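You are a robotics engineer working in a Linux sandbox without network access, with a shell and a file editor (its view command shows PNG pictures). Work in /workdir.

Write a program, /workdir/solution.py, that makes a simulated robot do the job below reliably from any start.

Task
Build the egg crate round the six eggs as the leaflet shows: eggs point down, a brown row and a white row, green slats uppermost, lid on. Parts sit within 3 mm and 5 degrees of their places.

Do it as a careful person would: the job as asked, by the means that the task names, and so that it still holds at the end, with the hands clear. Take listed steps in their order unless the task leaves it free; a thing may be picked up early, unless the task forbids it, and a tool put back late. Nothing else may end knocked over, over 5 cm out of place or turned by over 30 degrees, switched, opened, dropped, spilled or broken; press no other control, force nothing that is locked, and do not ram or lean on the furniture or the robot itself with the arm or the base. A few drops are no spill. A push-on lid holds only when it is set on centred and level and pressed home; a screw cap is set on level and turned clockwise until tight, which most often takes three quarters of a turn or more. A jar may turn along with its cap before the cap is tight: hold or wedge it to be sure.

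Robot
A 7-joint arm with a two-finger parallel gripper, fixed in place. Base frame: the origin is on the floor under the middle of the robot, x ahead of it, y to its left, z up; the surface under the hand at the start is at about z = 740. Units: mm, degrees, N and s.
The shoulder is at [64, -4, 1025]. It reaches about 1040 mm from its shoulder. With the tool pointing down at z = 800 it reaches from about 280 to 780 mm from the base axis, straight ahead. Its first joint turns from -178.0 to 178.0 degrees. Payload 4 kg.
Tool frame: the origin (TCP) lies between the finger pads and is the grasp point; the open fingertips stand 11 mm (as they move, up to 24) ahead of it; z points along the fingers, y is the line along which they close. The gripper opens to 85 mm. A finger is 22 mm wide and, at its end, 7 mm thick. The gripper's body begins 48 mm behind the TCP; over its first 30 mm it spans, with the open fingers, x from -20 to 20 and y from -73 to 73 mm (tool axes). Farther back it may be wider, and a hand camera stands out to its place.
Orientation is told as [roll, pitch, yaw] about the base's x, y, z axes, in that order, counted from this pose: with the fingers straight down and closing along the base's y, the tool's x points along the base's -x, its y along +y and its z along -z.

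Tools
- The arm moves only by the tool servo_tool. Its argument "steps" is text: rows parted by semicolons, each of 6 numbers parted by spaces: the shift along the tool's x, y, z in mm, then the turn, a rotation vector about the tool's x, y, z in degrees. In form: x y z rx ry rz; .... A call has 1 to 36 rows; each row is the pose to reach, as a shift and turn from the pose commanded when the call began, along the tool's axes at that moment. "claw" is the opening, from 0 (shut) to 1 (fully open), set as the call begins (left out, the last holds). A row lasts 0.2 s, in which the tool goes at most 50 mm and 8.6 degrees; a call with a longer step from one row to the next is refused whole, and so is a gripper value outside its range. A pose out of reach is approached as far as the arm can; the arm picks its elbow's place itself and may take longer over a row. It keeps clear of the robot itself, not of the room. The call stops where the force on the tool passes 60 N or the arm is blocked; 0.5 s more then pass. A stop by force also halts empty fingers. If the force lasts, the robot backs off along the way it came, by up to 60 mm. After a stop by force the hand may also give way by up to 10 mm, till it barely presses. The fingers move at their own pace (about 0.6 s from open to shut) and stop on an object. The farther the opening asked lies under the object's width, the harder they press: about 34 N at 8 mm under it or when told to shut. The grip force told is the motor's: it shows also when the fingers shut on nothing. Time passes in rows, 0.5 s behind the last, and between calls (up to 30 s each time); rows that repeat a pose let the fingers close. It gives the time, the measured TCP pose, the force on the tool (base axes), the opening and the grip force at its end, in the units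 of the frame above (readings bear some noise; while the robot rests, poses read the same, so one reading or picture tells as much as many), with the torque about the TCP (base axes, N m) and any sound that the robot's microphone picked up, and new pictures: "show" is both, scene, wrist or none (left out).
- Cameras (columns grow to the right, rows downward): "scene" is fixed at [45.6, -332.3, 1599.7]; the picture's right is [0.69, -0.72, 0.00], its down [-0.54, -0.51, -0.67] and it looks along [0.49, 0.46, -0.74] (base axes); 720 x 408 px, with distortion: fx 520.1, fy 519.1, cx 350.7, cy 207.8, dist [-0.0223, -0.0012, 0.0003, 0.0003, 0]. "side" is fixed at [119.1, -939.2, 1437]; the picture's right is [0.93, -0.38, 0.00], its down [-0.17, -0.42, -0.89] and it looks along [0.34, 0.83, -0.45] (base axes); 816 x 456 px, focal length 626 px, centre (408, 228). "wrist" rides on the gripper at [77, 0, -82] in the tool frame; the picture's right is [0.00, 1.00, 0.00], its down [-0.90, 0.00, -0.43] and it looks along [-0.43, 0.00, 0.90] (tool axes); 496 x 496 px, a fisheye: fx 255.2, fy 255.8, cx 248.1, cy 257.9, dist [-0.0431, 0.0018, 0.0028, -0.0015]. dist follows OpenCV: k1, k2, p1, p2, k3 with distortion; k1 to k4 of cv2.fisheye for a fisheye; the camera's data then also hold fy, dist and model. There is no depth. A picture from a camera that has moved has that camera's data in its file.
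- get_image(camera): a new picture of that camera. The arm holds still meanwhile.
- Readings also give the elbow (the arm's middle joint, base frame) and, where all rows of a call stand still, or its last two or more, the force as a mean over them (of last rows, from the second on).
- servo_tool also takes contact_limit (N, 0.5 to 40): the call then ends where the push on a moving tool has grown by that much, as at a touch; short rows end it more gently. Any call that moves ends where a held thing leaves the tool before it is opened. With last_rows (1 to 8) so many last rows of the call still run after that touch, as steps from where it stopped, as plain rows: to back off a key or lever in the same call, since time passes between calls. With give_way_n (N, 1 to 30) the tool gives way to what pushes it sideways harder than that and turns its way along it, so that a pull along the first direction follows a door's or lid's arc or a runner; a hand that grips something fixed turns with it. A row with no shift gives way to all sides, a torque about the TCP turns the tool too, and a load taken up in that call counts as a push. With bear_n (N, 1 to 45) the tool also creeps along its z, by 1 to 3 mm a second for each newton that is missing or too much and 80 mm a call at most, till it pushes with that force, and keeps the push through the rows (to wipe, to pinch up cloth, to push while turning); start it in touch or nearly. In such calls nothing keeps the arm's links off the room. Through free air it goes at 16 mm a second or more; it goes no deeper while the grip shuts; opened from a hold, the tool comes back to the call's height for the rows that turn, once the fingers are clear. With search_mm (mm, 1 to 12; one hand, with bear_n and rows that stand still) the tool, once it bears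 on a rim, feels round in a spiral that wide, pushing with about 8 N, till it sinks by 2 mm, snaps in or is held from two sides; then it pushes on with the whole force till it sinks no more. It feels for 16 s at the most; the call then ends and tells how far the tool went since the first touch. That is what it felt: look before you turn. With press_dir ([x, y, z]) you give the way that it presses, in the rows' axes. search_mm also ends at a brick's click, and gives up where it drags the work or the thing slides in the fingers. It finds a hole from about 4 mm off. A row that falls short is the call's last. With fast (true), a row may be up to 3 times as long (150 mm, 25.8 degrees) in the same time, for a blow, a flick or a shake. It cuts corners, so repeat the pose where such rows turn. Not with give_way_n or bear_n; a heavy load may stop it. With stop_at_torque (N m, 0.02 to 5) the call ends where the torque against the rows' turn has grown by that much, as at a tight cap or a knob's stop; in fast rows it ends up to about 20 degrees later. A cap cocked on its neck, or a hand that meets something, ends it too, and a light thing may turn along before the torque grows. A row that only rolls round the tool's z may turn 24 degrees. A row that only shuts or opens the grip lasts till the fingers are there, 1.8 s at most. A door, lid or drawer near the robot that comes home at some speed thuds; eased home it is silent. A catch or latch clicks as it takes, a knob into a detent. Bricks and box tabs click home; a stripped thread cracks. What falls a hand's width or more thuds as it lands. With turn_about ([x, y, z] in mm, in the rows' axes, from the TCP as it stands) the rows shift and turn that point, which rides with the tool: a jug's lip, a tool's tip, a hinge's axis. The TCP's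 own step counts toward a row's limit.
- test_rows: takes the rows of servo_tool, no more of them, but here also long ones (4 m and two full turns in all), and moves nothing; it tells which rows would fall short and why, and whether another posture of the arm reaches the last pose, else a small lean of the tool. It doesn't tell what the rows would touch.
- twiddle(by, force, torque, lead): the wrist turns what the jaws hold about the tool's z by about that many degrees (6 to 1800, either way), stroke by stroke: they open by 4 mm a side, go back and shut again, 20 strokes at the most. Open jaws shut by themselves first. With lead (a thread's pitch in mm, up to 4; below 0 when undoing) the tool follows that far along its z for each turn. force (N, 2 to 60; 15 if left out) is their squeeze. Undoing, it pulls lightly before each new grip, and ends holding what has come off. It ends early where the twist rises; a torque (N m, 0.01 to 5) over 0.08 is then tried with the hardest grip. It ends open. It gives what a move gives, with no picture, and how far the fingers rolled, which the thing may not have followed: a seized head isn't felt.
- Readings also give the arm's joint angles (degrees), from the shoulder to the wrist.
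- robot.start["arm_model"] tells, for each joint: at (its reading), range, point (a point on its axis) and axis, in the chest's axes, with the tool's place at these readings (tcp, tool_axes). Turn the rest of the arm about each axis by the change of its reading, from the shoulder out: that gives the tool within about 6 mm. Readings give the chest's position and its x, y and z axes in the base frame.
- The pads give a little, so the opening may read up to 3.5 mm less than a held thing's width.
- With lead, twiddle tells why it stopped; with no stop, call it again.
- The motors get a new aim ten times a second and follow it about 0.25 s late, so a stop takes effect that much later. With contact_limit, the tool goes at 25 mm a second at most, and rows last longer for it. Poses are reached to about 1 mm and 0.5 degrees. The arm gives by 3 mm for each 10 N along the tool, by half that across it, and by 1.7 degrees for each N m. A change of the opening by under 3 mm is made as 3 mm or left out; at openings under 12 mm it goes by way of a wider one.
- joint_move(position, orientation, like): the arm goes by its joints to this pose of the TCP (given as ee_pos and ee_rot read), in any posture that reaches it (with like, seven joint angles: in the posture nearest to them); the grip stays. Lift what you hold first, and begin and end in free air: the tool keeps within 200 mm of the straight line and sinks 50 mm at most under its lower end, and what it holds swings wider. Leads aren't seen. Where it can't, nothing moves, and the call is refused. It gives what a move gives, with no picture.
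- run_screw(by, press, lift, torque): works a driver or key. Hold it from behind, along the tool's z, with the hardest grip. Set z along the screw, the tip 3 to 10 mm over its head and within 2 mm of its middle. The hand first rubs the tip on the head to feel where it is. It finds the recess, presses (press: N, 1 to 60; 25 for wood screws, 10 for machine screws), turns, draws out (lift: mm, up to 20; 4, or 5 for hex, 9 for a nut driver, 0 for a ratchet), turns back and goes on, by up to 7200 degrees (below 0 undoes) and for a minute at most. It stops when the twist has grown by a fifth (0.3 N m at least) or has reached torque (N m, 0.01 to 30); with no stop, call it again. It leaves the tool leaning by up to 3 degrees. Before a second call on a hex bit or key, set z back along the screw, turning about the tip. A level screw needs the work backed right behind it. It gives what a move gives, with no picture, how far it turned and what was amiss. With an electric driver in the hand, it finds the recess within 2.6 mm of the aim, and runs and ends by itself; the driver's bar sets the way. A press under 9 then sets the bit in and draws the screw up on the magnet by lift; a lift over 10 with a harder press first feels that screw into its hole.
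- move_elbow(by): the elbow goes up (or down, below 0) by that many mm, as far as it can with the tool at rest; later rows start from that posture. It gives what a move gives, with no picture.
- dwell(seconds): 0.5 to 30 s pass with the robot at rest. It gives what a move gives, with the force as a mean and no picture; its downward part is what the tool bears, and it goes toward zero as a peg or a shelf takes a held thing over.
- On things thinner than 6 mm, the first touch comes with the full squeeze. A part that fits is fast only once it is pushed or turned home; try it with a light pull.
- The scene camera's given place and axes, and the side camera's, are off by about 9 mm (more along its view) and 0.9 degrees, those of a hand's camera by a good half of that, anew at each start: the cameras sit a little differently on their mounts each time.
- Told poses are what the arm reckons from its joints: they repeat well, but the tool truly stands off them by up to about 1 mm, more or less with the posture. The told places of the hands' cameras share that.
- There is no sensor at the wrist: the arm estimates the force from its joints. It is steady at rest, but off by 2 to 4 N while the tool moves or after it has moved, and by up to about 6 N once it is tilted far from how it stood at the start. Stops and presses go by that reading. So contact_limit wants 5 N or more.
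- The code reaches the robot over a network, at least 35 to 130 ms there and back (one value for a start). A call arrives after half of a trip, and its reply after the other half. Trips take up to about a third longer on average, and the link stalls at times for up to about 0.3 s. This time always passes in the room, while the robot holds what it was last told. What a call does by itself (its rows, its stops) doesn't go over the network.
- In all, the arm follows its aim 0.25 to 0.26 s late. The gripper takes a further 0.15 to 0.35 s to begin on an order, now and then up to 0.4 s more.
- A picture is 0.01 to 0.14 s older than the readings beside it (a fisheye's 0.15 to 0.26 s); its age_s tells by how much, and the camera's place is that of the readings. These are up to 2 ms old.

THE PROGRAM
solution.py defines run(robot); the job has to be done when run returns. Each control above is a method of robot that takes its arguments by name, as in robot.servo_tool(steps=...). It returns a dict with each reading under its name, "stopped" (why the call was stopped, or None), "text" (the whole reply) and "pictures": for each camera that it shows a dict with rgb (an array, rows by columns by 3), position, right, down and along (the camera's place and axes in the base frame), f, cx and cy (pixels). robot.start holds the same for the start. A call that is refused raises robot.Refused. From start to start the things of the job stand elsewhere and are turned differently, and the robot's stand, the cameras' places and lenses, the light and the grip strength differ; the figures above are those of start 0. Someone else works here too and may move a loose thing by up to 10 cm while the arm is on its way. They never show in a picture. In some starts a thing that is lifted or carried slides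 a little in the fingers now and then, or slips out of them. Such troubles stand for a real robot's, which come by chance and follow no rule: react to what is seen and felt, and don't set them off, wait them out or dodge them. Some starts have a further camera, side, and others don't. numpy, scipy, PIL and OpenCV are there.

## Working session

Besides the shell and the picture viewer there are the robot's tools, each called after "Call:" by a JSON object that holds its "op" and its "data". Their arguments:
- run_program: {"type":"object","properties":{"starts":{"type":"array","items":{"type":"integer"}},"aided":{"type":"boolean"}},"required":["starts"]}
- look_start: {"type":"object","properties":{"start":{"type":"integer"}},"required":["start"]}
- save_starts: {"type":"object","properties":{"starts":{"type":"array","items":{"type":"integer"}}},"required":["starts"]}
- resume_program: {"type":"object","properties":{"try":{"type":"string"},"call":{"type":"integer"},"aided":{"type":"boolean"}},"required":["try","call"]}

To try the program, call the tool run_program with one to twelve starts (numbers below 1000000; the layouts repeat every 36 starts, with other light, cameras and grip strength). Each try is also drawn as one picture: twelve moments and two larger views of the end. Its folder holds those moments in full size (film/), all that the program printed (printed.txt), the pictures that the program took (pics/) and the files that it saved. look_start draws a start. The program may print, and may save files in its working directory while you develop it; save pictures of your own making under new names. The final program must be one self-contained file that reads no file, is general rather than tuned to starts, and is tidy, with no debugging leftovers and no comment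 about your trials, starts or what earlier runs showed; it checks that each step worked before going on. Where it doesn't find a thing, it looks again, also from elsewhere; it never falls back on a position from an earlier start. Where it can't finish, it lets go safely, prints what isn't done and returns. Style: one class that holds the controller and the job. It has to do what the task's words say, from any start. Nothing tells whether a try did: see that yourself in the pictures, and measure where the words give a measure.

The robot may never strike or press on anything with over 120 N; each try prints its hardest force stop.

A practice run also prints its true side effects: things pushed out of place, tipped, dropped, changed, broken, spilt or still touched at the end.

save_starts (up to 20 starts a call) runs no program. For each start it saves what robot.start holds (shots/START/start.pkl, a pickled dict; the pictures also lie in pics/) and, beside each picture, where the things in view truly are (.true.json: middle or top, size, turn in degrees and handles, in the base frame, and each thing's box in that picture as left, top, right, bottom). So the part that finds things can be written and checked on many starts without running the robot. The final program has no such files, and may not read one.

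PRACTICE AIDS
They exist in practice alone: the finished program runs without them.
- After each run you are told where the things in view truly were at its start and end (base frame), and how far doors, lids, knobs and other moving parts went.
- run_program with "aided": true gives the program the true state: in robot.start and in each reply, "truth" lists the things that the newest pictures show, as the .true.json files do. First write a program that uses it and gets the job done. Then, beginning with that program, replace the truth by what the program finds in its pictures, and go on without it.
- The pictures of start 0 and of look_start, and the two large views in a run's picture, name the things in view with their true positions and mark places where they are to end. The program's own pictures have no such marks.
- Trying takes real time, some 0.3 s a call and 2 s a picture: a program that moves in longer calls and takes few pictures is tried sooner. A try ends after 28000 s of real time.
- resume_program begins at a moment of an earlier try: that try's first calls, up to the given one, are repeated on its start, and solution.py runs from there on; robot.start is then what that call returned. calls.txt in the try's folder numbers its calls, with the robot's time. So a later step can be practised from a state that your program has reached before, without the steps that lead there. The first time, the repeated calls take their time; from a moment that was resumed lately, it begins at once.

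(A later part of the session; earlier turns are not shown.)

```bash
cd /workdir && ls && wc -l src/*.py && cat build.sh && cat src/a_core.py
```

```text
base.py
build.sh
cal0.npy
cal0b.npy
cal1.py
cal2.py
cam.py
dev.py
e1.py
e2.py
e3.py
egst.py
m0.npy
mont.py
off.py
ov.py
pics
r1.py
r2.py
r3.py
r4.py
raw.py
runs
shots
solution.py
src
src_bak1
src_bak2
src_bak3
src_bak4
st.sh
start0
sub.py
t1.py
t10.py
t11.py
t2.py
t3.py
t4.py
t5.py
t6.py
t7.py
t8.py
t9.py
tab.py
u1.py
u2.py
u3.py
u4.py
u5.py
v
x1.py
x2.py
x3.py
x4.py
x5.py
x6.py
x7.py
x8.py
  378 src/a_core.py
  205 src/b_models.py
  748 src/c_job.py
  210 src/c_lost.py
   73 src/d_end.py
   56 src/z_dev.py
 1670 total
cd /workdir; cat src/a_core.py src/b_models.py src/c_job.py src/c_lost.py src/d_end.py src/z_dev.py $1 > solution.py; python3 -m pyflakes solution.py 2>/dev/null; python3 -c "import ast;ast.parse(open('solution.py').read())"
"""Builds the egg crate: dividers, eggs, plain slats, green slats, lid.

Everything is found with the hand camera, by fitting the edges of box models
to its pictures. Lengths are in mm, angles in degrees, poses are 4 x 4 matrices.
"""
from functools import lru_cache
from itertools import chain, product
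from types import SimpleNamespace as Record

import cv2
import numpy as np
from scipy.optimize import least_squares
from scipy.spatial.transform import Rotation

# ---------------------------------------------------------------- poses


def shift(x=0.0, y=0.0, z=0.0):
    pose = np.eye(4)
    pose[:3, 3] = x, y, z
    return pose


def turn(x=0.0, y=0.0, z=0.0):
    """The pose of a rotation vector."""
    pose = np.eye(4)
    pose[:3, :3] = cv2.Rodrigues(np.radians([float(x), float(y), float(z)]))[0]
    return pose


def step_pose(six):
    return shift(*six[:3]) @ turn(*six[3:])


def step_between(a, b):
    """The shift and rotation vector, in a's axes, that lead from a to b."""
    d = inv(a) @ b
    return np.r_[d[:3, 3], Rotation.from_matrix(d[:3, :3]).as_rotvec(degrees=True)]


def inv(pose):
    out = np.eye(4)
    out[:3, :3] = pose[:3, :3].T
    out[:3, 3] = -pose[:3, :3].T @ pose[:3, 3]
    return out


def carry(pose, points):
    return np.asarray(points, float) @ pose[:3, :3].T + pose[:3, 3]


def heading(pose):
    return np.degrees(np.arctan2(pose[1, 0], pose[0, 0]))


def wrap(angle, period=360.0):
    return (angle + period / 2) % period - period / 2


def norm(vectors):
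    return np.linalg.norm(vectors, axis=-1)


def apart(points, distance, count):
    """The first few of the points that lie this far from each other."""
    chosen = []
    while len(points) and len(chosen) < count:
        chosen.append(points[0])
        points = points[norm(points - points[0]) > distance]
    return chosen


# ---------------------------------------------------------------- models

# How the top of a box looks against what lies beside it. BLANK has no edges;
# SHELL differs in hue above all, FAINT in hue or in brightness.
BLANK, ANY, LIGHT, DARK, GREEN, SHELL, FAINT = range(7)


def mirrored(rows, axes=(0, 1)):
    """Boxes (x0, x1, y0, y1, z0, z1, tone) together with their mirror images."""
    rows = [list(row) for row in rows]
    for axis in axes:
        i = 2 * axis
        rows += [r[:i] + [-r[i + 1], -r[i]] + r[i + 2:] for r in rows if r[i] != -r[i + 1]]
    return rows


def make_model(rows, rings=(), spacing=4.0):
    """Points on the outer edges of a set of boxes and on rings (x, y, z, radius, tone).

    Each point has its tangent, the level direction away from the face that it
    bounds (out) and that face's tone. A ring bounds a hole, or with a negative
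    radius a disc.
    """
    rows = np.array(rows, float).reshape(-1, 7)
    low, high = rows[:, 0:6:2], rows[:, 1:6:2]
    axes = np.eye(3)
    found = []
    for lo, hi, tone in zip(low, high, rows[:, 6]):
        for a, s, t in product(range(3), (-1, 1), (-1, 1)):
            b, c = ((1, 2), (0, 2), (0, 1))[a]
            length = hi[a] - lo[a]
            if tone == BLANK or length < 3:
                continue
            n = max(2, round(length / spacing))
            p = np.tile(lo, (n, 1))
            p[:, a] += length * (np.arange(n) + 0.5) / n
            p[:, b], p[:, c] = (lo, hi)[s > 0][b], (lo, hi)[t > 0][c]
            for i, j in ((1, 1), (1, -1), (-1, 1)):
                probe = (p + 0.2 * (i * s * axes[b] + j * t * axes[c]))[:, None]
                p = p[~((probe > low - 0.01) & (probe < high + 0.01)).all(2).any(1)]
            top = c == 2 and t > 0
            found += [np.r_[q, axes[a], s * axes[b], t * axes[c], tone if top else ANY, top] for q in p]
    for x, y, z, radius, tone in rings:
        n = max(10, round(2 * np.pi * abs(radius) / spacing))
        for angle in 2 * np.pi * np.arange(n) / n:
            r = np.array([np.cos(angle), np.sin(angle), 0])
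            found.append(np.r_[[x, y, z] + radius * r, -r[1], r[0], 0, -r, axes[2], tone, True])
    found = np.array(found).reshape(-1, 14)
    return Record(low=low, high=high, points=found[:, 0:3], tangent=found[:, 3:6], out=found[:, 6:9],
                  up=found[:, 9:12], tone=found[:, 12].astype(int), top=found[:, 13] > 0)


def some_edges(model, keep):
    return Record(**{k: v if k in ('low', 'high') else v[keep] for k, v in vars(model).items()})


def toned(model, tone):
    """The model with this tone on all edges but those of eggs."""
    return Record(**{**vars(model), 'tone': np.where(model.tone == SHELL, SHELL, tone)})


def joined(members):
    """One model made of several (model, pose), which are turned by right angles only."""
    moved = []
    for model, pose in members:
        corners = carry(pose, model.low), carry(pose, model.high)
        axes = {name: getattr(model, name) @ pose[:3, :3].T for name in ('tangent', 'out', 'up')}
        moved.append({**vars(model), **axes, 'points': carry(pose, model.points),
                      'low': np.minimum(*corners), 'high': np.maximum(*corners)})
    return Record(**{name: np.concatenate([m[name] for m in moved]) for name in moved[0]})


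def tipped(model, pose):
    """The edges of a model at this pose that bound it as seen from above."""
    out, up = model.out @ pose[:3, :3].T, model.up @ pose[:3, :3].T
    out, up = (np.where(out[:, 2:] > up[:, 2:], a, b) for a, b in ((up, out), (out, up)))
    points = carry(pose, model.points)
    points[:, 2] = 3 * np.round(points[:, 2] / 3)
    return Record(points=points, out=out, top=(up[:, 2] > 0.3) & (out[:, 2] < 0.3), tone=np.full(len(out), FAINT))


def bulk(model):
    """The box round a model."""
    return Record(low=model.low.min(0, keepdims=True), high=model.high.max(0, keepdims=True))


def corners(model):
    return np.concatenate([np.where(upper, model.high, model.low) for upper in product((False, True), repeat=3)])


def meet(first, second, pose):
    """Whether two models run into each other, with the second at this pose in the first."""
    for model, other, placed in (first, second, pose), (second, first, inv(pose)):
        points = carry(placed, np.r_[other.points, corners(other)])
        points = points[((points > model.low.min(0)) & (points < model.high.max(0))).all(1)][:, None]
        if ((points > model.low) & (points < model.high)).all(2).any():
            return True
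    return False


def hidden(points, eye, solids):
    """Which points are hidden from the eye by the solids, given as (model, pose)."""
    out = np.zeros(len(points), bool)
    for model, pose in solids:
        back = inv(pose)
        start = carry(back, points)[:, None]
        ray = carry(back, eye) - start + 1e-9
        a, b = (model.low - start) / ray, (model.high - start) / ray
        enter, leave = np.minimum(a, b).max(2), np.maximum(a, b).min(2)
        out |= ((enter < leave) & (leave > 0) & (enter < 1)).any(1)
    return out


# ---------------------------------------------------------------- pictures


def project(view, points):
    """Pixels of points given in the fisheye camera's axes."""
    r = np.hypot(points[..., 0], points[..., 1]) + 1e-9
    t = np.arctan2(r, points[..., 2])
    k, s = view.dist, t * t
    bent = t * (1 + s * (k[0] + s * (k[1] + s * (k[2] + s * k[3]))))
    return points[..., :2] * (bent / r)[..., None] * view.focal + view.centre


def sample(image, pixels):
    return cv2.remap(image, pixels.astype(np.float32), None, cv2.INTER_LINEAR)


def in_picture(view, pixels, margin=6):
    """Which pixels lie in the lens's circle and are not masked."""
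    height, width = view.mask.shape
    column, row = (np.clip(pixels[..., i] + 0.5, 0, n - 1).astype(int) for i, n in enumerate((width, height)))
    return (norm(pixels - [width / 2, height / 2]) < min(height, width) / 2 - margin) & (view.mask[row, column] > 0)


def contrast(change, mean, tone):
    """The strength of an edge, from the colour change toward a face of this tone and the mean colour."""
    level = mean.mean(-1) + 15
    light = change.mean(-1) / level
    share = change / (mean + 15)
    green = share[..., 1] - share[..., 0]
    either = np.sqrt(light ** 2 + green ** 2)
    if tone == GREEN:
        return np.maximum(1.5 * green, 0.3 * either * (light > 0))
    if tone in (SHELL, FAINT):
        hue = np.sqrt((0.5 * light) ** 2 + (3 * green) ** 2 + (share[..., 2] - share[..., 1]) ** 2)
        return hue if tone == SHELL else np.maximum(hue, either)
    return either if tone == ANY else either * ((light > 0) == (tone == LIGHT))


def edge_tracks(view, model, in_camera, solids, reach):
    """For the model's visible edge points, the edge strength along a short track across the edge."""
    points = carry(in_camera, model.points)
    pixels = project(view, points)
    along = project(view, carry(in_camera, model.points + 0.1 * model.tangent)) - pixels
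    scale = norm(along)
    along /= scale[:, None] + 1e-9
    across = along[:, ::-1] * [1, -1]
    outward = project(view, carry(in_camera, model.points + 0.1 * model.out)) - pixels
    across *= np.where((across * outward).sum(1) > 0, -1, 1)[:, None]
    lifted = carry(in_camera, model.points + 0.15 * (model.out + model.up))
    keep = in_picture(view, pixels, reach + 3) & (scale > 0.03 * view.focal[0] / norm(points))
    keep[keep] = ~hidden(lifted[keep], np.zeros(3), [(model, in_camera)] + solids)
    index = np.flatnonzero(keep)
    offsets = np.arange(-reach - 1, reach + 1.1, 0.5)
    strength = np.zeros((len(index), len(offsets) - 2))
    if len(index):
        track = pixels[index, None] + offsets[:, None] * across[index, None]
        colour = sum(sample(view.image, track + s * along[index, None]) for s in (-1, 0, 1)) / 3
        change, mean = colour[:, 2:] - colour[:, :-2], (colour[:, 2:] + colour[:, :-2]) / 2
        mean = (mean + mean.mean(1, keepdims=True)) / 2
        for tone in set(model.tone[index]):
            rows = model.tone[index] == tone
            strength[rows] = contrast(change[rows], mean[rows], tone)
    return Record(view=view, index=index, points=model.points[index], pixels=pixels[index],
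                  across=across[index], offsets=offsets[1:-1], strength=strength)


def best_edges(tracks, spread):
    """For each track the offset of the likeliest edge, and how much it is to be trusted."""
    s = tracks.strength
    mid, left, right = s[:, 1:-1], s[:, :-2], s[:, 2:]
    offsets = tracks.offsets[1:-1]
    peak = (mid >= left) & (mid > right)
    merit = peak * np.tanh(mid / 0.25) * np.exp(-0.5 * (offsets / spread) ** 2)
    rows, best = np.arange(len(s)), merit.argmax(1)
    a, b, c = left[rows, best], mid[rows, best], right[rows, best]
    offset = offsets[best] + 0.25 * (a - c) / np.minimum(a - 2 * b + c, -1e-9) * peak[rows, best]
    return offset, np.clip((b - 0.025) / 0.08, 0, 1) * peak[rows, best]


def fit(scene, looseness, spreads=(3, 2, 1.5, 1, 1)):
    """Fits numbers so that model edges lie on picture edges.

    scene(numbers) lists (view, model, pose in the camera, solids in the camera);
    looseness says how far each number may be expected to lie from zero. Returns
    the numbers, the share of the visible edge points that found an edge, and
    their count.
    """
    looseness = np.array(looseness, float)
    numbers = np.zeros(len(looseness))
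    for spread in spreads:
        tracks = [edge_tracks(*entry, reach=int(2 * spread + 1)) for entry in scene(numbers)]
        edges = [best_edges(t, spread) for t in tracks]
        target, trust = (np.concatenate(column) for column in zip(*edges))

        def offsets(x):
            return np.concatenate([((project(t.view, carry(entry[2], t.points)) - t.pixels) * t.across).sum(1)
                                   for t, entry in zip(tracks, scene(x))])

        slope = np.array([offsets(numbers + 0.01 * e) / 0.01 for e in np.eye(len(numbers))]).T
        change = np.zeros(len(numbers))
        for scale in (1.0, 0.6, 0.4, 0.4):
            weight = trust / (1 + ((target - slope @ change) / (scale * spread)) ** 2) ** 2
            normal = (slope.T * weight) @ slope + np.diag(looseness ** -2)
            change = np.linalg.solve(normal, (slope.T * weight) @ target - numbers / looseness ** 2)
        numbers = numbers + change
    hits = trust * (np.abs(target - slope @ change) < 0.8)
    return Record(numbers=numbers, share=hits.sum() / max(len(hits), 1), count=len(hits))


def search(shots, models, guess, span, swing, cell):
    """Slides and turns models over the table; returns the best score and pose of each.

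    shots lists (view, camera pose, solids that hide the table in it). The
    pictures are laid flat at each height at which a model has top edges.
    """
    half = int(span / cell) + 1
    radius = max(norm(model.points[:, :2]).max() for model in models)
    margin = int(radius / cell) + 2
    line = np.arange(-half - margin, half + margin + 1) * cell
    grid = np.stack(np.meshgrid(guess[0, 3] + line, guess[1, 3] + line, [0.0], indexing='ij'), -1)[:, :, 0]
    layers, maps = {}, {}

    def layer(height):
        if height not in layers:
            layers[height] = []
            points = grid + [0, 0, guess[2, 3] + height]
            for view, camera, solids in shots:
                local = carry(inv(camera), points)
                pixels = project(view, local)
                flat = cv2.GaussianBlur(sample(view.image, pixels), (0, 0), 0.6)
                coarse = points[::4, ::4]
                free = ~hidden(coarse.reshape(-1, 3), camera[:3, 3], solids).reshape(coarse.shape[:2])
                free = np.kron(free, np.ones((4, 4), bool))[:len(line), :len(line)]
                weight = (in_picture(view, pixels) & free) * (norm(local) / 300) ** -4
                layers[height].append((flat, np.gradient(flat, axis=(0, 1)), weight.astype(np.float32)))
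        return layers[height]

    def evidence(height, sector, tone):
        if (height, sector, tone) not in maps:
            angle = sector * np.pi / 8
            total, weights = 0, 1e-6
            for flat, (dx, dy), weight in layer(height):
                change = -np.float32(np.cos(angle)) * dx - np.float32(np.sin(angle)) * dy
                sideways = np.float32(np.sin(angle)) * dx - np.float32(np.cos(angle)) * dy
                strength = contrast(change, flat, tone) - 0.7 * contrast(sideways, flat, FAINT if tone == FAINT else ANY)
                total = total + weight * np.tanh(np.maximum(strength, 0) / 0.12)
                weights = weights + weight
            mean = (total / weights).astype(np.float32)
            maps[height, sector, tone] = mean - cv2.blur(mean, (15, 15))
        return maps[height, sector, tone]

    def best_shift(model, yaw):
        spin = turn(z=heading(guess) + yaw)
        cells = np.rint(carry(spin, model.points)[:, :2] / cell).astype(int) + margin
        out = carry(spin, model.out)
        sectors = np.rint(np.arctan2(out[:, 1], out[:, 0]) * 8 / np.pi).astype(int) % 16
        score = np.zeros((size, size), np.float32)
        for (i, j), height, sector, tone in zip(cells, model.points[:, 2], sectors, model.tone):
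            score += evidence(height, sector, tone)[i:i + size, j:j + size]
        i, j = np.unravel_index(score.argmax(), score.shape)
        place = guess[:3, 3] + [(i - half) * cell, (j - half) * cell, 0]
        return Record(score=score[i, j] / len(cells), pose=shift(*place) @ spin)

    size = 2 * half + 1
    step = np.degrees(1.5 * cell / radius)
    yaws = step * np.arange(-(swing // step), swing // step + 1)
    most = 300 if len(models) == 1 else 60
    models = [some_edges(model, np.flatnonzero(model.top)[::max(1, model.top.sum() // most)]) for model in models]
    return [max((best_shift(model, yaw) for yaw in yaws), key=lambda found: found.score) for model in models]


def tint(colours):
    logs = np.log(colours + 10)
    return logs - logs.mean(-1, keepdims=True)


def egg_likeness(shots, points, colour):
    """For points in space, how much the pictures show a blob of an egg's size and this colour there."""
    around = np.radians(np.arange(0, 360, 20))
    ring = np.stack([np.cos(around), np.sin(around)], -1)
    total, weights = 0, 1e-6
    for view, camera, solids in shots:
        local = carry(inv(camera), points)
        pixels, scale = project(view, local), view.focal[0] / norm(local)
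        image = cv2.GaussianBlur(view.image, (0, 0), 1)
        inner, outer = (sample(image, pixels[:, None] + r * scale[:, None, None] * ring) for r in (15, 31))
        alike = np.exp(-(norm(tint(inner) - tint(colour)) / 0.2) ** 2)
        apart = np.tanh(contrast(inner - outer, (inner + outer) / 2, SHELL) / 0.25)
        weight = in_picture(view, pixels, 20) * ~hidden(points, camera[:3, 3], solids) * scale ** 2
        total, weights = total + weight * ((alike * apart).mean(1) - (alike * apart).std(1) / 2), weights + weight
    return total / (weights + 0.1)
```

```bash
cd /workdir && cat src/b_models.py
```

```text
# ---------------------------------------------------------------- the kit
# Each thing's origin lies in the middle of its underside, x along its length.

TABLE = 740.0
GROOVE, FLOOR, LID_SEAT, POST_TOP, PEG_TOP = 6.0, 18.0, 79.5, 79.7, 93.0
CELLS = [(x, y) for y in (-28, 28) for x in (-56, 0, 56)]
PEGS = [(x, y) for x in (-90.5, 90.5) for y in (-62.5, 62.5)]
NESTS = [(x, y) for x in (-76, 0, 76) for y in (-38, 38)]
RACK_FLOOR, RACK_PITCH = 8.0, 44.0
EGG_FOOT, EGG_RADIUS, EGG_MIDDLE, EGG_WAIST, EGG_HEIGHT = 8.0, 21.5, 28.0, 33.0, 56.5
EGG_PIVOT = 19.5  # an egg in a hole tilts about the point this far above its tip
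SLAT_HEIGHT, LID_THICKNESS, HANDLE_TOP = 30.0, 8.0, 32.0
ACROSS = turn(z=-90)

FRAME = make_model(mirrored([
    (-98, 98, -70, 70, 0, GROOVE, ANY),
    (-98, 98, 56, 70, GROOVE, FLOOR, LIGHT), (84, 98, -56, 56, GROOVE, FLOOR, LIGHT),
    (-25.7, 25.7, 2.3, 56, GROOVE, FLOOR, LIGHT), (30.3, 84, 2.3, 56, GROOVE, FLOOR, LIGHT),
    (83, 98, 55, 70, FLOOR, POST_TOP, ANY), (78, 83, 63.5, 70, FLOOR, POST_TOP, ANY),
    (91.5, 98, 50, 55, FLOOR, POST_TOP, ANY), (78, 84.5, 50, 55, FLOOR, POST_TOP, ANY),
    (78, 83, 55, 56.5, FLOOR, POST_TOP, ANY), (87.5, 93.5, 59.5, 65.5, POST_TOP, PEG_TOP, BLANK),
]), [(x, y, FLOOR, 15, LIGHT) for x, y in CELLS])

LID = make_model([(-102, 102, -74, 74, 0, LID_THICKNESS, ANY), (-45, 45, -8, 8, LID_THICKNESS, 27, GREEN),
                  (-42, 42, -5, 5, 27, HANDLE_TOP, BLANK)], [(x, y, LID_THICKNESS, 3.2, LIGHT) for x, y in PEGS])

TRAY = make_model([(-104, 104, -64, 64, 0, FLOOR, ANY)], [(x, y, FLOOR, 15, LIGHT) for x, y in NESTS])

EGG = make_model([(-22, 22, -12, 12, 14, 48, BLANK), (-12, 12, -22, 22, 14, 48, BLANK),
                  (-18, 18, -18, 18, 10, 50, BLANK), (-11, 11, -11, 11, 0, 57, BLANK)],
                 [(0, 0, EGG_WAIST, -EGG_RADIUS, SHELL)])

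LONG_DIVIDER = make_model(mirrored([(-83, 83, -2, 2, 0, 14, LIGHT), (-25.5, 25.5, -2, 2, 14, 28, LIGHT),
                                    (30.5, 83, -2, 2, 14, 28, LIGHT)]), spacing=2)

CROSS_DIVIDER = make_model(mirrored([(-55, 55, -2, 2, 14, 28, LIGHT), (2.5, 55, -2, 2, 0, 14, LIGHT)]), spacing=2)


def slat_model(length, tone):
    ear = length / 2 - 15
    return make_model(mirrored([(-ear, ear, -3, 3, 4, 26, tone), (ear, length / 2, -3, 3, 0, SLAT_HEIGHT, tone)]),
                      spacing=2)


def rack_model(length, slots):
    """A rack; its origin lies under the first slot, and the others follow along y."""
    half, end = length / 2, RACK_PITCH * (slots - 1) + 14
    pegs = [(half - 18, half, y - 9.5, y + 9.5, RACK_FLOOR, 20, BLANK) for y in RACK_PITCH * np.arange(slots)]
    return make_model(mirrored([(-half, half, -14, end, 0, RACK_FLOOR, DARK), (half, half + 2, -14, end, 0, 21, BLANK),
                                (half + 2, half + 8.3, -14, end, 0, 20.4, DARK)] + pegs, (0,)))


def rack_slot(number):
    return shift(0, RACK_PITCH * number, RACK_FLOOR)


@lru_cache(None)
def egg_shell():
    """Points all over an egg that stands on its point, and their normals."""
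    up, around = (np.ravel(a) for a in np.meshgrid(np.radians(range(-90, 91, 3)), np.radians(range(0, 360, 4))))
    sphere = np.stack([np.cos(up) * np.cos(around), np.cos(up) * np.sin(around), np.sin(up)], -1)
    axes = np.where(up[:, None] > 0, [EGG_RADIUS, EGG_RADIUS, EGG_HEIGHT - EGG_WAIST], [EGG_RADIUS, EGG_RADIUS, EGG_WAIST])
    return sphere * axes + [0, 0, EGG_WAIST], sphere / axes / norm(sphere / axes)[:, None]


def egg_outline(eye):
    """The outline of an egg, seen from an eye given in the egg's axes."""
    points, normals = egg_shell()
    sight = [0, 0, EGG_WAIST] - eye
    sideways = np.linalg.svd([sight])[2][1:]
    around = np.radians(np.arange(0, 360, 6))
    flat = (points - eye) @ sideways.T / ((points - eye) @ sight)[:, None]
    outermost = (flat @ [np.cos(around), np.sin(around)]).argmax(0)
    points, normals = points[outermost], normals[outermost]
    tangent = np.cross(normals, eye - points)
    low = np.array([(-19, -7, 28), (-7, -19, 28), (-14, -14, 26), (-11, -11, 15), (-6, -6, 5)], float)
    high = np.array([(19, 7, 38), (7, 19, 38), (14, 14, 39), (11, 11, 47), (6, 6, 53)], float)
    return Record(low=low, high=high, points=points, tangent=tangent / norm(tangent)[:, None], out=normals,
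                  up=0 * normals, tone=np.full(len(points), SHELL), top=np.ones(len(points), bool))


# ---------------------------------------------------------------- the robot

DOWN = np.diag([-1.0, 1.0, -1.0, 1.0])
SHOULDER = np.array([60.0, 0.0, 1025.0])
UPPER_ARM, FOREARM, WRIST_TO_TCP = 420.8, 314.3, 309.0
FULL_OPENING = 85.0
FOLDED, REACH = 280.0, 724.0  # the least and the most from the shoulder to the wrist
TRAVEL_HEIGHT, HIGH = 150.0, 220.0  # at the second, a part on end is clear of everything
APPROACH = 25.0


def tip_length(opening):
    """How far the fingertips stand ahead of the TCP."""
    return np.sqrt(57.15 ** 2 - (opening / 2 - 5.2) ** 2) - 33.15


@lru_cache(None)
def hand_model(opening):
    """The fingers, the gripper's body and the camera, in the tool's axes."""
    w, tip = opening / 2, tip_length(opening)
    return make_model(mirrored([
        (-11.5, 11.5, w, w + 8, tip - 40, tip + 0.5, ANY), (-14.5, 14.5, w, w + 15, tip - 50, tip - 9, ANY),
        (-20, 20, 0, w + 30, -50, tip - 42, ANY), (-20, 20, 0, 64 + w / 4, -80, -36, ANY),
        (-40, 40, -45, 45, -160, -80, ANY), (40, 100, -25, 25, -160, -100, ANY)], (1,)), spacing=8)


def stretch(tool):
    """The distance from the shoulder to the wrist, with the tool at this pose."""
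    return norm(carry(tool, [0, 0, -WRIST_TO_TCP]) - SHOULDER)


def within_reach(tool):
    """The pose, moved toward the robot or away from it as far as is needed to reach it."""
    return shift(*turn(z=bearing(tool))[:3, 0] * (np.clip(stretch(tool), FOLDED, REACH) - stretch(tool))) @ tool


def tool_yaw(tool):
    return np.degrees(np.arctan2(-tool[0, 1], tool[1, 1]))


def bearing(tool):
    x, y, _ = carry(tool, [0, 0, -WRIST_TO_TCP]) - SHOULDER
    return np.degrees(np.arctan2(y, x))


def wrist_roll(tool):
    """About where the last joint stands; it cannot pass from one end of this range to the other."""
    return wrap(tool_yaw(tool) - bearing(tool) + 180)


def strain(tool):
    """How near the arm comes to a limit with the tool at this pose and the elbow up; 1 is at the limit."""
    length = stretch(tool)
    if tool[2, 2] > -0.45 or not FOLDED < length < REACH:
        return np.inf
    slope = np.arccos((carry(tool, [0, 0, -WRIST_TO_TCP]) - SHOULDER)[2] / length)
    slope += np.arccos((length ** 2 + FOREARM ** 2 - UPPER_ARM ** 2) / (2 * length * FOREARM))
    wrist = inv(turn(z=bearing(tool)) @ turn(y=np.degrees(slope))) @ tool @ turn(z=180)
    twist, bend, roll = Rotation.from_matrix(wrist[:3, :3]).as_euler('ZYZ', degrees=True)
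    return max(abs(length - 510) / 210, abs(twist) / 100, abs(bend - 59) / 49, abs(roll) / 160,
               abs(wrist_roll(tool)) / 140, abs(roll - wrist_roll(tool)) / 120, (1 + tool[2, 2]) / 0.55)


def grip_pose(along, height, lean, opening):
    """The tool in a thing's axes, with its fingertips at this place; it leans toward the thing's +x."""
    return shift(along, 0, height) @ DOWN @ turn(y=lean) @ shift(z=-tip_length(opening))




# ---------------------------------------------------------------- fallen things


def turned(thing, pose, rotation):
    """The pose of a thing, turned about its middle."""
    middle = shift(z=EGG_MIDDLE if thing.model is EGG else thing.pivot)
    return pose @ middle @ rotation @ inv(middle)


def tilted_about_y(pose):
    """The same pose of an egg, with its y axis level."""
    x, y, z = pose[:3, 2]
    return shift(*pose[:3, 3]) @ turn(z=np.degrees(np.arctan2(y, x))) @ turn(y=np.degrees(np.arctan2(np.hypot(x, y), z)))


def matches(thing, pose, goal):
    """Whether a thing at this pose stands as at the goal, either way round."""
    half, height = (0, EGG_WAIST) if thing.model is EGG else (thing.model.high[:, 0].max(), thing.pivot)
    ends = np.array([(-half, 0, height), (half, 0, height)])
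    off = min(norm(carry(pose, ends) - carry(goal, order)).max() for order in (ends, ends[::-1]))
    return off < 3.5 and pose[2, 2] > 0.95


def part_grips(part):
    """All grips on a slat or divider, by its faces or by its edges, in its own axes."""
    grips = []
    places = [along for along in (-42, -12, 12, 42) if abs(along) < part.model.high[:, 0].max() - 27]
    for side, facing, lean, along in product(range(0, 360, 90), (0, 180), range(-45, 46, 15), places):
        by_edges = side % 180 > 0
        width = 2 * (part.top - part.pivot) if by_edges else part.width
        depths = (9, 5, part.width / 2) if by_edges else (6, 0, -5)
        corner = 11 * np.sign(lean) * np.cos(np.radians(lean)), 11 * np.sin(np.radians(abs(lean)))
        for (shallow, depth), (tight, room) in product(enumerate(depths), enumerate((18, 9))):
            tool = (shift(along, 0, part.pivot) @ turn(x=side) @ turn(z=facing)
                    @ grip_pose(-corner[0], corner[1] - depth, lean, width))
            grips.append(Record(tool=tool, width=width, opening=width + room, by_edges=by_edges, free=None,
                                drawback=0.15 * shallow + 0.3 * tight + abs(along) / 150))
    return grips


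def egg_grips(pose):
    """All grips with level fingers on an egg at this pose, in its own axes. Those square to its axis are best."""
    grips = []
    shell = egg_shell()[0]
    for yaw, lean in product(range(0, 360, 15), range(-60, 61, 10)):
        axes = inv(pose) @ turn(z=heading(pose @ turn(z=90)) + yaw) @ DOWN @ turn(y=lean)
        axes[:3, 3] = 0
        across = shell @ axes[:3, 1]
        middle, width = (shell[across.argmax()] + shell[across.argmin()]) / 2, np.ptp(across)
        for (shallow, depth), (tight, room) in product(enumerate((10, 4)), enumerate((16, 8))):
            tool = shift(*middle) @ axes @ shift(z=depth - tip_length(width))
            grips.append(Record(tool=tool, width=width, opening=width + room, by_edges=False, free=None,
                                drawback=0.15 * shallow + 0.3 * tight + (width - 2 * EGG_RADIUS) / 10))
    return grips
```

```bash
cd /workdir && sed -n 1,400p src/c_job.py
```

```text
# ---------------------------------------------------------------- the job

# How far each of x, y, z, roll, pitch and yaw may be expected to be off in a fit.
STANDING, IN_SLOT, SET_IN = (4, 4, 0.5, 0.1, 0.1, 2), (0.5, 0.7, 0.1, 0.1, 0.1, 0.4), (1, 1, 3, 0.3, 1.5, 0.5)
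IN_HAND, CARRIED, SLID = (1, 0.5, 0.3, 0.2, 0.2, 0.3), (0.5, 0.05, 0.3, 0.02, 0.2, 0.02), (3, 0.5, 3, 0.3, 2, 0.5)
LEANING = (0.01, 0.01, 0.5, 10, 10, 0.01)
UNCALIBRATED, FALLEN, FALLEN_EGG = (8, 8, 15, 1.5, 1.5, 3), (6, 6, 6, 12, 6, 4), (6, 6, 6, 20, 20, 0.01)
FLAT, AS_FOUND, FIXED = (3, 0.01, 3, 0.01, 3, 0.01), (0.7, 0.7, 0.7, 0.03, 0.03, 0.03), (0.01,) * 6
# How far off, in pixels, edges are looked for in each round of a fit.
WIDE, NARROW = (6, 4, 3, 2, 1.5, 1, 1), (3, 2, 1.5, 1, 1)


class EggCrate:
    """The controller and the job. A step that has not worked raises RuntimeError."""

    def __init__(self, robot):
        self.robot = robot
        self.reply = robot.start
        self.aim = self.tool()
        self.told_mount = inv(self.aim) @ self.told_camera(robot.start['pictures']['wrist'])
        self.mount = self.told_mount
        self.table = TABLE
        self.views = []
        self.things = []
        self.held, self.held_width = None, 0
        self.frame = self.add('frame', FRAME, signed=True, yaw=-90, swing=90)
        self.lid = self.add('lid', LID, yaw=-135, swing=90, width=16, place=shift(z=LID_SEAT))
        self.tray = self.add('egg tray', TRAY, signed=True, yaw=0, swing=90)
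        self.eggs = [self.add('egg', EGG, self.tray, shift(x, y, EGG_FOOT), width=2 * EGG_RADIUS, pivot=EGG_PIVOT)
                     for x, y in NESTS]
        self.long_rack, long_slats = self.add_rack('long', 165, [shift(y=60), shift(y=-60)])
        self.short_rack, short_slats = self.add_rack('short', 109, [shift(x) @ ACROSS for x in (-88, 88)])
        self.slats = long_slats[:2] + short_slats[:2] + long_slats[2:] + short_slats[2:]
        self.dividers = [self.add('long divider', LONG_DIVIDER, self.long_rack, rack_slot(4), width=4, top=28, pivot=14,
                                  rim=FLOOR, place=shift(z=GROOVE), along=0, steepest=25, gap=0, notched=True)]
        self.dividers += [self.add('cross divider', CROSS_DIVIDER, self.short_rack, rack_slot(slot), width=4, top=28,
                                   pivot=14, rim=GROOVE + 14, place=shift(x, 0, GROOVE) @ ACROSS, along=22, steepest=15,
                                   gap=0, notched=True) for slot, x in ((4, -28), (5, 28))]

    # ------------------------------------------------------------ what is where

    def add(self, name, model, parent=None, pose=None, signed=False, pivot=0, notched=False, **facts):
        """A thing; its pose counts from the hand if it is held, else from its parent or from the world."""
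        self.things.append(Record(name=name, model=model, parent=parent, pose=pose, home=(parent, pose), signed=signed,
                                  pivot=pivot, notched=notched, fallen=False, done=False, **facts))
        return self.things[-1]

    def add_rack(self, size, length, sides):
        """A rack and its four slats. Plain ones are let go with a gap under them, so that the fingers miss the eggs."""
        long = size == 'long'
        rack = self.add(f'{size} rack', rack_model(length, 5 if long else 6), signed=True, yaw=-90, swing=60)
        layers = ('plain', LIGHT, FLOOR, 23 if long else 9), ('green', GREEN, FLOOR + SLAT_HEIGHT, 0)
        return rack, [self.add(f'{size} {colour} slat', slat_model(length, tone), rack, rack_slot(slot), width=6, top=26,
                               pivot=SLAT_HEIGHT / 2, rim=POST_TOP, place=shift(z=height) @ side, along=0,
                               steepest=40 if long else 15, gap=gap)
                      for slot, ((colour, tone, height, gap), side) in enumerate(product(layers, sides))]

    def where(self, thing, tool=None):
        """A thing's pose in the world, or None if it has not been found."""
        if thing is self.held:
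            return (self.tool() if tool is None else tool) @ thing.pose
        if thing.parent is None or thing.parent.pose is None:
            return None if thing.parent else thing.pose
        return thing.parent.pose @ thing.pose

    def put(self, thing, pose, tool=None):
        """Notes where a thing is in the world."""
        thing.pose = thing.pose @ inv(self.where(thing, tool)) @ pose

    def members(self, thing):
        """The thing and, for a rack or the tray, all that still stands in it."""
        return [thing] + [t for t in self.things if t.parent is thing and thing is not self.frame]

    def shape(self, thing, eye=None):
        """The model of a thing and its members; given an eye, with the eggs' outlines as seen from there."""
        members = [(t.model, np.eye(4) if t is thing else t.pose) for t in self.members(thing)]
        return joined([(egg_outline(carry(inv(pose), eye)) if model is EGG and eye is not None else model, pose)
                       for model, pose in members])

    def others(self, thing, tool=None):
        """All else that has been found, as (model, pose)."""
        own = [id(t) for t in self.members(thing)]
        others = [(t.model, self.where(t, tool)) for t in self.things if id(t) not in own]
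        return [solid for solid in others if solid[1] is not None]

    def level(self, pose, height=0.0):
        """The pose, set level at this height over the table."""
        return shift(pose[0, 3], pose[1, 3], self.table + height) @ turn(z=heading(pose))

    # ------------------------------------------------------------ moving

    def tool(self):
        """The measured pose of the tool."""
        pose = shift(*self.reply['ee_pos'])
        pose[:3, :3] = Rotation.from_euler('xyz', self.reply['ee_rot'], degrees=True).as_matrix()
        return pose @ DOWN

    def send(self, poses, **options):
        """Runs through the poses, one row each. Returns whether it stopped at a touch."""
        while poses:
            rows = []
            for pose in poses[:36]:
                rows.append(np.round(step_between(self.aim, pose), 1))
                if norm(rows[-1][3:]) > 150:
                    break
            poses = poses[len(rows):]
            steps = '; '.join(' '.join(f'{value:.1f}' for value in row) for row in rows)
            try:
                self.reply = self.robot.servo_tool(steps=steps, **options)
            except self.robot.Refused as refusal:
                raise RuntimeError(f'a move was refused: {refusal}') from refusal
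            self.aim = self.tool() if self.reply['stopped'] else self.aim @ step_pose(rows[-1])
            dbg_call(self)
            if self.held and self.reply['grip_width'] < self.held_width - 2.5:
                self.held.pose, self.held.fallen, self.held = self.where(self.held), True, None
                raise RuntimeError('it has slipped out of the fingers')
            if self.reply['stopped']:
                if 'as much as was asked' in self.reply['stopped']:
                    return True
                raise RuntimeError(f'the arm {self.reply["stopped"]}')
        return False

    def move(self, *goals, pace=45.0, **options):
        """Goes through the goals in free air, along straight lines, easing in and out."""
        if stretch(goals[-1]) > REACH + 4:
            raise RuntimeError('the place is out of reach')
        poses = [self.aim]
        for goal in goals:
            start = poses[-1]
            swing = wrist_roll(goal) + bearing(goal) - wrist_roll(start) - bearing(start)
            facing = shift(*-start[:3, 3]) @ start
            tilt = step_between(turn(z=swing) @ facing, goal)[3:]
            way = goal[:3, 3] - start[:3, 3]
            count = int(np.ceil(np.pi / 2 * max(norm(way) / pace, np.hypot(swing, norm(tilt)) / 7.5, 0.1)))
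            poses += [shift(*start[:3, 3] + s * way) @ turn(z=s * swing) @ facing @ turn(*s * tilt)
                      for s in (1 - np.cos(np.pi * np.arange(1, count + 1) / count)) / 2]
        self.send(poses[1:] + poses[-1:], **options)
        if norm(step_between(self.aim, self.tool())) > 2.5:
            dbg('LATE', step_between(self.aim, self.tool()), self.reply['text'][:600].replace('\n', ' | '))
            self.send([self.aim] * 8)
        miss = step_between(self.aim, self.tool())
        dbg('move', self.aim[:3, 3], round(tool_yaw(self.aim)), 'err', miss, 'st %.0f' % stretch(self.aim), 't', self.reply['time_s'])
        if norm(miss) > 4:
            self.creep(self.tool(), row=20)
            raise RuntimeError('the arm fell short')
        self.aim = self.aim @ step_pose(0.15 * miss)

    def travel(self, goal, height=TRAVEL_HEIGHT, **options):
        """Goes up, across above everything, and down to the goal."""
        if norm(step_between(self.aim, goal)) < 20:
            return self.move(goal, **options)
        lifted = [within_reach(shift(z=self.table + height - pose[2, 3]) @ pose)
                  for pose in (self.aim, goal) if pose[2, 3] < self.table + height - 3]
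        self.move(*lifted, goal, **options)

    def unwind(self):
        """Takes the arm into its working posture, with the elbow up and the hand high over the table."""
        self.rise()
        for x in (520, 450, 380):
            try:
                self.reply = self.robot.joint_move(position=[x, 80, self.table + 290], orientation=[0, 10, 180],
                                                   like=[10, 20, 0, 85, 0, 65, -10])
            except self.robot.Refused as refusal:
                dbg('TROUBLE unwind', refusal)
                continue
            self.aim = self.tool()
            dbg('unwound', self.reply['joint angles'])
            return

    def withdraw(self, height=45):
        self.move(within_reach(shift(z=height) @ self.tool()), pace=15)

    def rise(self):
        self.withdraw(max(self.table + HIGH - self.aim[2, 3], 0))

    def creep(self, goal, row=2.5, **options):
        """Goes straight to the goal in short rows. Returns whether it stopped at a touch."""
        step = step_between(self.aim, goal)
        count = int(np.ceil(max(norm(step[:3]) / row, norm(step[3:]) / 3, 1)))
        return self.send([self.aim @ step_pose(step * i / count) for i in range(1, count + 1)] + [goal], **options)

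    def grip(self, opening):
        """Sets the fingers; returns their width."""
        self.send([self.aim], claw=opening / FULL_OPENING)
        return self.reply['grip_width']

    def seize(self, thing, pick, width, slack=1.5):
        """Comes down to the pick pose and shuts the fingers on a thing of this width, gently on an egg."""
        self.creep(pick, contact_limit=10)
        found = self.grip(width - 5 if thing.model is EGG else 0)
        dbg('gripped', thing.name, found, self.reply['grasp_force'], step_between(pick, self.tool()))
        if not width - 3.5 < found < width + slack or self.reply['grasp_force'] < 2:
            self.grip(width + 12)
            thing.fallen = True
            raise RuntimeError('the fingers missed it')
        # The fingers have drawn the thing into their middle plane.
        miss = step_between(pick, self.tool()) * [1, 0, 1, 0, 1, 0]
        thing.pose, thing.parent, thing.fallen = inv(pick @ step_pose(miss)) @ self.where(thing), None, False
        self.held, self.held_width = thing, found

    def release(self, opening):
        self.held.pose, self.held = self.where(self.held), None
        self.grip(opening)

    # ------------------------------------------------------------ seeing

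    @staticmethod
    def told_camera(picture):
        pose = shift(*picture['position'])
        axes = np.array([picture['right'], picture['down'], picture['along']], float).T
        pose[:3, :3] = Rotation.from_matrix(axes).as_matrix()
        return pose

    def look(self):
        """A picture from the hand camera, with the tool's pose."""
        reply = self.robot.get_image(camera='wrist')
        picture = reply['pictures']['wrist']
        tool = self.told_camera(picture) @ inv(self.told_mount)
        tool[:3, 3] = self.reply['ee_pos']
        view = Record(image=cv2.GaussianBlur(picture['rgb'].astype(np.float32), (0, 0), 0.6), tool=tool,
                      mask=np.ones(picture['rgb'].shape[:2], np.uint8),
                      hand=hand_model(round(self.reply['grip_width'])), dist=np.array(picture['dist']),
                      focal=np.array([picture['f'], picture['fy']]), centre=np.array([picture['cx'], picture['cy']]))
        dbg_view(self, view, reply)
        return view

    def viewpoint(self, target, distance, yaw, lean):
        """The tool pose from which the camera looks at a point from this far."""
        tool = turn(z=yaw) @ DOWN @ turn(y=lean)
        return shift(*(target - carry(tool @ self.mount, [0, 0, distance]))) @ tool

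    def look_at(self, point, distance, nearer=0.0, aside=0.0):
        """Takes a picture of a point from above, leaning toward the robot as far as reach demands."""
        yaw = bearing(shift(*point))
        target = point + carry(turn(z=yaw), [-0.25 * distance - nearer, aside, 0])
        poses = [self.viewpoint(target, distance, yaw - 180, lean) for lean in range(20, 60, 5)]
        self.travel(within_reach(next((pose for pose in poses if stretch(pose) < REACH - 20), poses[-1])))
        return self.look()

    def watch(self, thing, distance):
        return self.look_at(carry(self.where(thing), self.shape(thing).points).mean(0), distance)

    def measure(self, thing, views, looseness, guess=None, spreads=NARROW, tone=ANY):
        """Fits a thing to views; returns its pose and how well it fits. Nothing is noted."""
        start = self.where(thing, views[0].tool) if guess is None else guess
        pivot = shift(*inv(thing.pose)[:3, 3]) if thing is self.held else shift(z=thing.pivot)
        shots = []
        for view in views:
            camera = inv(view.tool @ self.mount)
            model = self.shape(thing, inv(camera @ start)[:3, 3])
            solids = [(view.hand, view.tool)] + self.others(thing, view.tool)
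            shots.append((view, model if thing.signed else toned(model, tone), camera, [(m, camera @ p) for m, p in solids]))

        def moved(numbers):
            return start @ pivot @ step_pose(numbers) @ inv(pivot)

        result = fit(lambda x: [(view, model, camera @ moved(x), solids) for view, model, camera, solids in shots],
                     looseness, spreads)
        dbg_fit(self, thing, shots, moved(result.numbers), result)
        return Record(pose=moved(result.numbers), change=result.numbers, share=result.share, count=result.count)

    def sweep(self, thing, views, guess, span, swing, cell):
        """Searches round a guess for a thing, leaving out where the frame, the racks and the tray stand."""
        taken = [(bulk(self.shape(t)), t.pose) for t in self.things
                 if t.signed and t is not thing and t.pose is not None]
        shots = [(v, v.tool @ self.mount, [(v.hand, v.tool)] + taken) for v in views]
        return search(shots, [self.shape(thing)], guess, span, swing, cell)[0].pose

    def refit(self, thing, view, looseness=STANDING, spreads=NARROW):
        """Finds a thing that stands by itself in a view. Returns how far off it was, or None."""
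        found = self.measure(thing, [view], looseness, spreads=spreads)
        if found.share < 0.55:
            guess = self.sweep(thing, [view], self.level(thing.pose), 130, 35, 2.0)
            found = max(found, self.measure(thing, [view], looseness, guess, WIDE), key=lambda f: f.share * (f.count > 40))
        if found.share < 0.4 or found.count < 40:
            return None
        off = norm(carry(found.pose, thing.model.points) - carry(thing.pose, thing.model.points)).max()
        thing.pose = found.pose if thing.fallen else self.level(found.pose, found.pose[2, 3] - self.table)
        if off > 8: dbg('MOVED', thing.name, off, thing.pose[:3, 3], self.reply['time_s'])
        return off

    def overview(self, x):
        ys = sorted((560, 230, -100), key=lambda y: abs(y - self.aim[1, 3] - 300 * np.sign(self.aim[1, 3] - 230)))
        views = []
        for y in ys:
            self.travel(within_reach(shift(x, y, self.table + 257) @ turn(z=-180) @ DOWN @ turn(y=20)))
            views.append(self.look())
        return views

    def find(self, thing, looseness=STANDING):
        """Searches the whole table for a thing and makes sure of it from close by."""
        for x in (None, 560, 400):
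            if x:
                self.views = self.overview(x)
            thing.pose = self.sweep(thing, self.views, shift(620, 280, self.table) @ turn(z=thing.yaw), 560, thing.swing, 4.0)
            view = self.watch(thing, 270)
            guesses = [shift(z=z) @ thing.pose for z in {-looseness[2], 0, looseness[2]}]
            found = max((self.measure(thing, [view], looseness, guess, WIDE) for guess in guesses), key=lambda f: f.share)
            thing.pose = found.pose
            if self.refit(thing, view, looseness, WIDE) is not None:
                return
        thing.pose = None
        raise RuntimeError(f'the {thing.name} is not to be seen')

    def locate(self, thing):
        """Looks at a thing where it was, and searches for it if it is not there."""
        if thing.pose is None or self.refit(thing, self.watch(thing, 300)) is None:
            self.find(thing)

    def hover(self, thing, pose, **options):
        """Goes to pose(), which depends on where a thing is, and follows the thing if it has been moved.

        Returns the picture from there.
        """
        for _ in range(5):
            self.travel(pose(), **options)
            view = self.look()
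            off = self.refit(thing, view)
            if off is not None and off < 5:
                return view
            if off is None or off > 15:
                self.locate(thing)
        raise RuntimeError(f'the {thing.name} cannot be made out')

    def calibrate(self):
        """Finds where the camera really sits on the hand, from the frame as seen from several sides."""
        frame = self.frame
        corners = np.array([(x, y, z) for x, y in PEGS for z in (FLOOR, 50)])
        self.mount = self.mount @ shift(z=frame.pose[2, 3] - self.table)
        frame.pose = self.level(frame.pose)
        sights = []
        for yaw, lean in (-180, 25), (-180, 0), (-100, 30), (-90, 0), (-15, 0), (-15, -20):
            self.travel(within_reach(self.viewpoint(carry(frame.pose, [0, 0, FLOOR]), 230, yaw, lean)))
            view = self.look()
            found = self.measure(frame, [view], UNCALIBRATED, self.sweep(frame, [view], frame.pose, 130, 35, 2.0), WIDE)
            if found.share > 0.55:
                frame.pose = self.level(found.pose)
                sights.append((view.tool, inv(view.tool @ self.mount) @ found.pose))

        def misses(x):
            stand = frame.pose @ shift(*x[6:9]) @ turn(z=x[9])
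            return np.ravel([carry(tool @ self.mount @ step_pose(x[:6]) @ seen, corners) - carry(stand, corners)
                             for tool, seen in sights])

        result = least_squares(misses, np.zeros(10)) if len(sights) >= 5 else None
        if result: dbg('calib', result.x, 'rms', np.sqrt((result.fun.reshape(len(sights), -1) ** 2).mean(1)))
        if result is None or result.fun.std() > 0.45:
            raise RuntimeError('the pictures of the frame do not agree')
        self.mount = self.mount @ step_pose(result.x[:6])
        frame.pose = frame.pose @ shift(*result.x[6:9]) @ turn(z=result.x[9])
        self.table = frame.pose[2, 3]

    def survey(self):
        self.grip(0)
        self.unwind()
        self.views = self.overview(476)
        self.find(self.frame, UNCALIBRATED)
        self.calibrate()
        for thing in (self.tray, self.short_rack, self.long_rack, self.lid):
            self.find(thing)
        self.sort_eggs()

    def sort_eggs(self):
        """Gives the three brownest eggs the near row and the others the far one."""
        for distance in (300, 350, 400, 270):
            view = self.watch(self.tray, distance)
            if self.refit(self.tray, view) is None:
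                self.find(self.tray)
                continue
            camera = view.tool @ self.mount
            spots = np.array([carry(self.where(egg), [(x, y, EGG_WAIST + 10) for x in (-6, 0, 6) for y in (-6, 0, 6)])
                              for egg in self.eggs])
            if hidden(spots.reshape(-1, 3), camera[:3, 3], [(view.hand, view.tool)]).any():
                continue
            colours = np.median(sample(view.image, project(view, carry(inv(camera), spots))), 1)
            blue = colours[:, 2] / colours[:, 0]
            order = np.argsort(blue)
            dbg('eggs', blue)
            if np.diff(blue[order]).argmax() == 2:
                self.eggs = [self.eggs[i] for i in order]
                for egg, cell, colour, name in zip(self.eggs, CELLS, colours[order], ['brown'] * 3 + ['white'] * 3):
                    egg.name, egg.colour, egg.place = f'{name} egg', colour, shift(*cell, EGG_FOOT)
                return
        raise RuntimeError('brown and white eggs cannot be told apart')

    # ------------------------------------------------------------ bringing things within reach

    def slide(self, thing, grip, opening, way):
        """Pinches a thing that is too far to work at, and slides it over the table."""
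        dbg('SLIDE', thing.name, way)
        self.hover(thing, lambda: shift(z=45) @ thing.pose @ grip, claw=opening / FULL_OPENING)
        self.creep(thing.pose @ grip, contact_limit=10)
        try:
            self.grip(0)
            self.move(shift(*way) @ self.aim, pace=10)
        finally:
            self.grip(opening)
        thing.pose = shift(*way) @ thing.pose
        self.withdraw()
```

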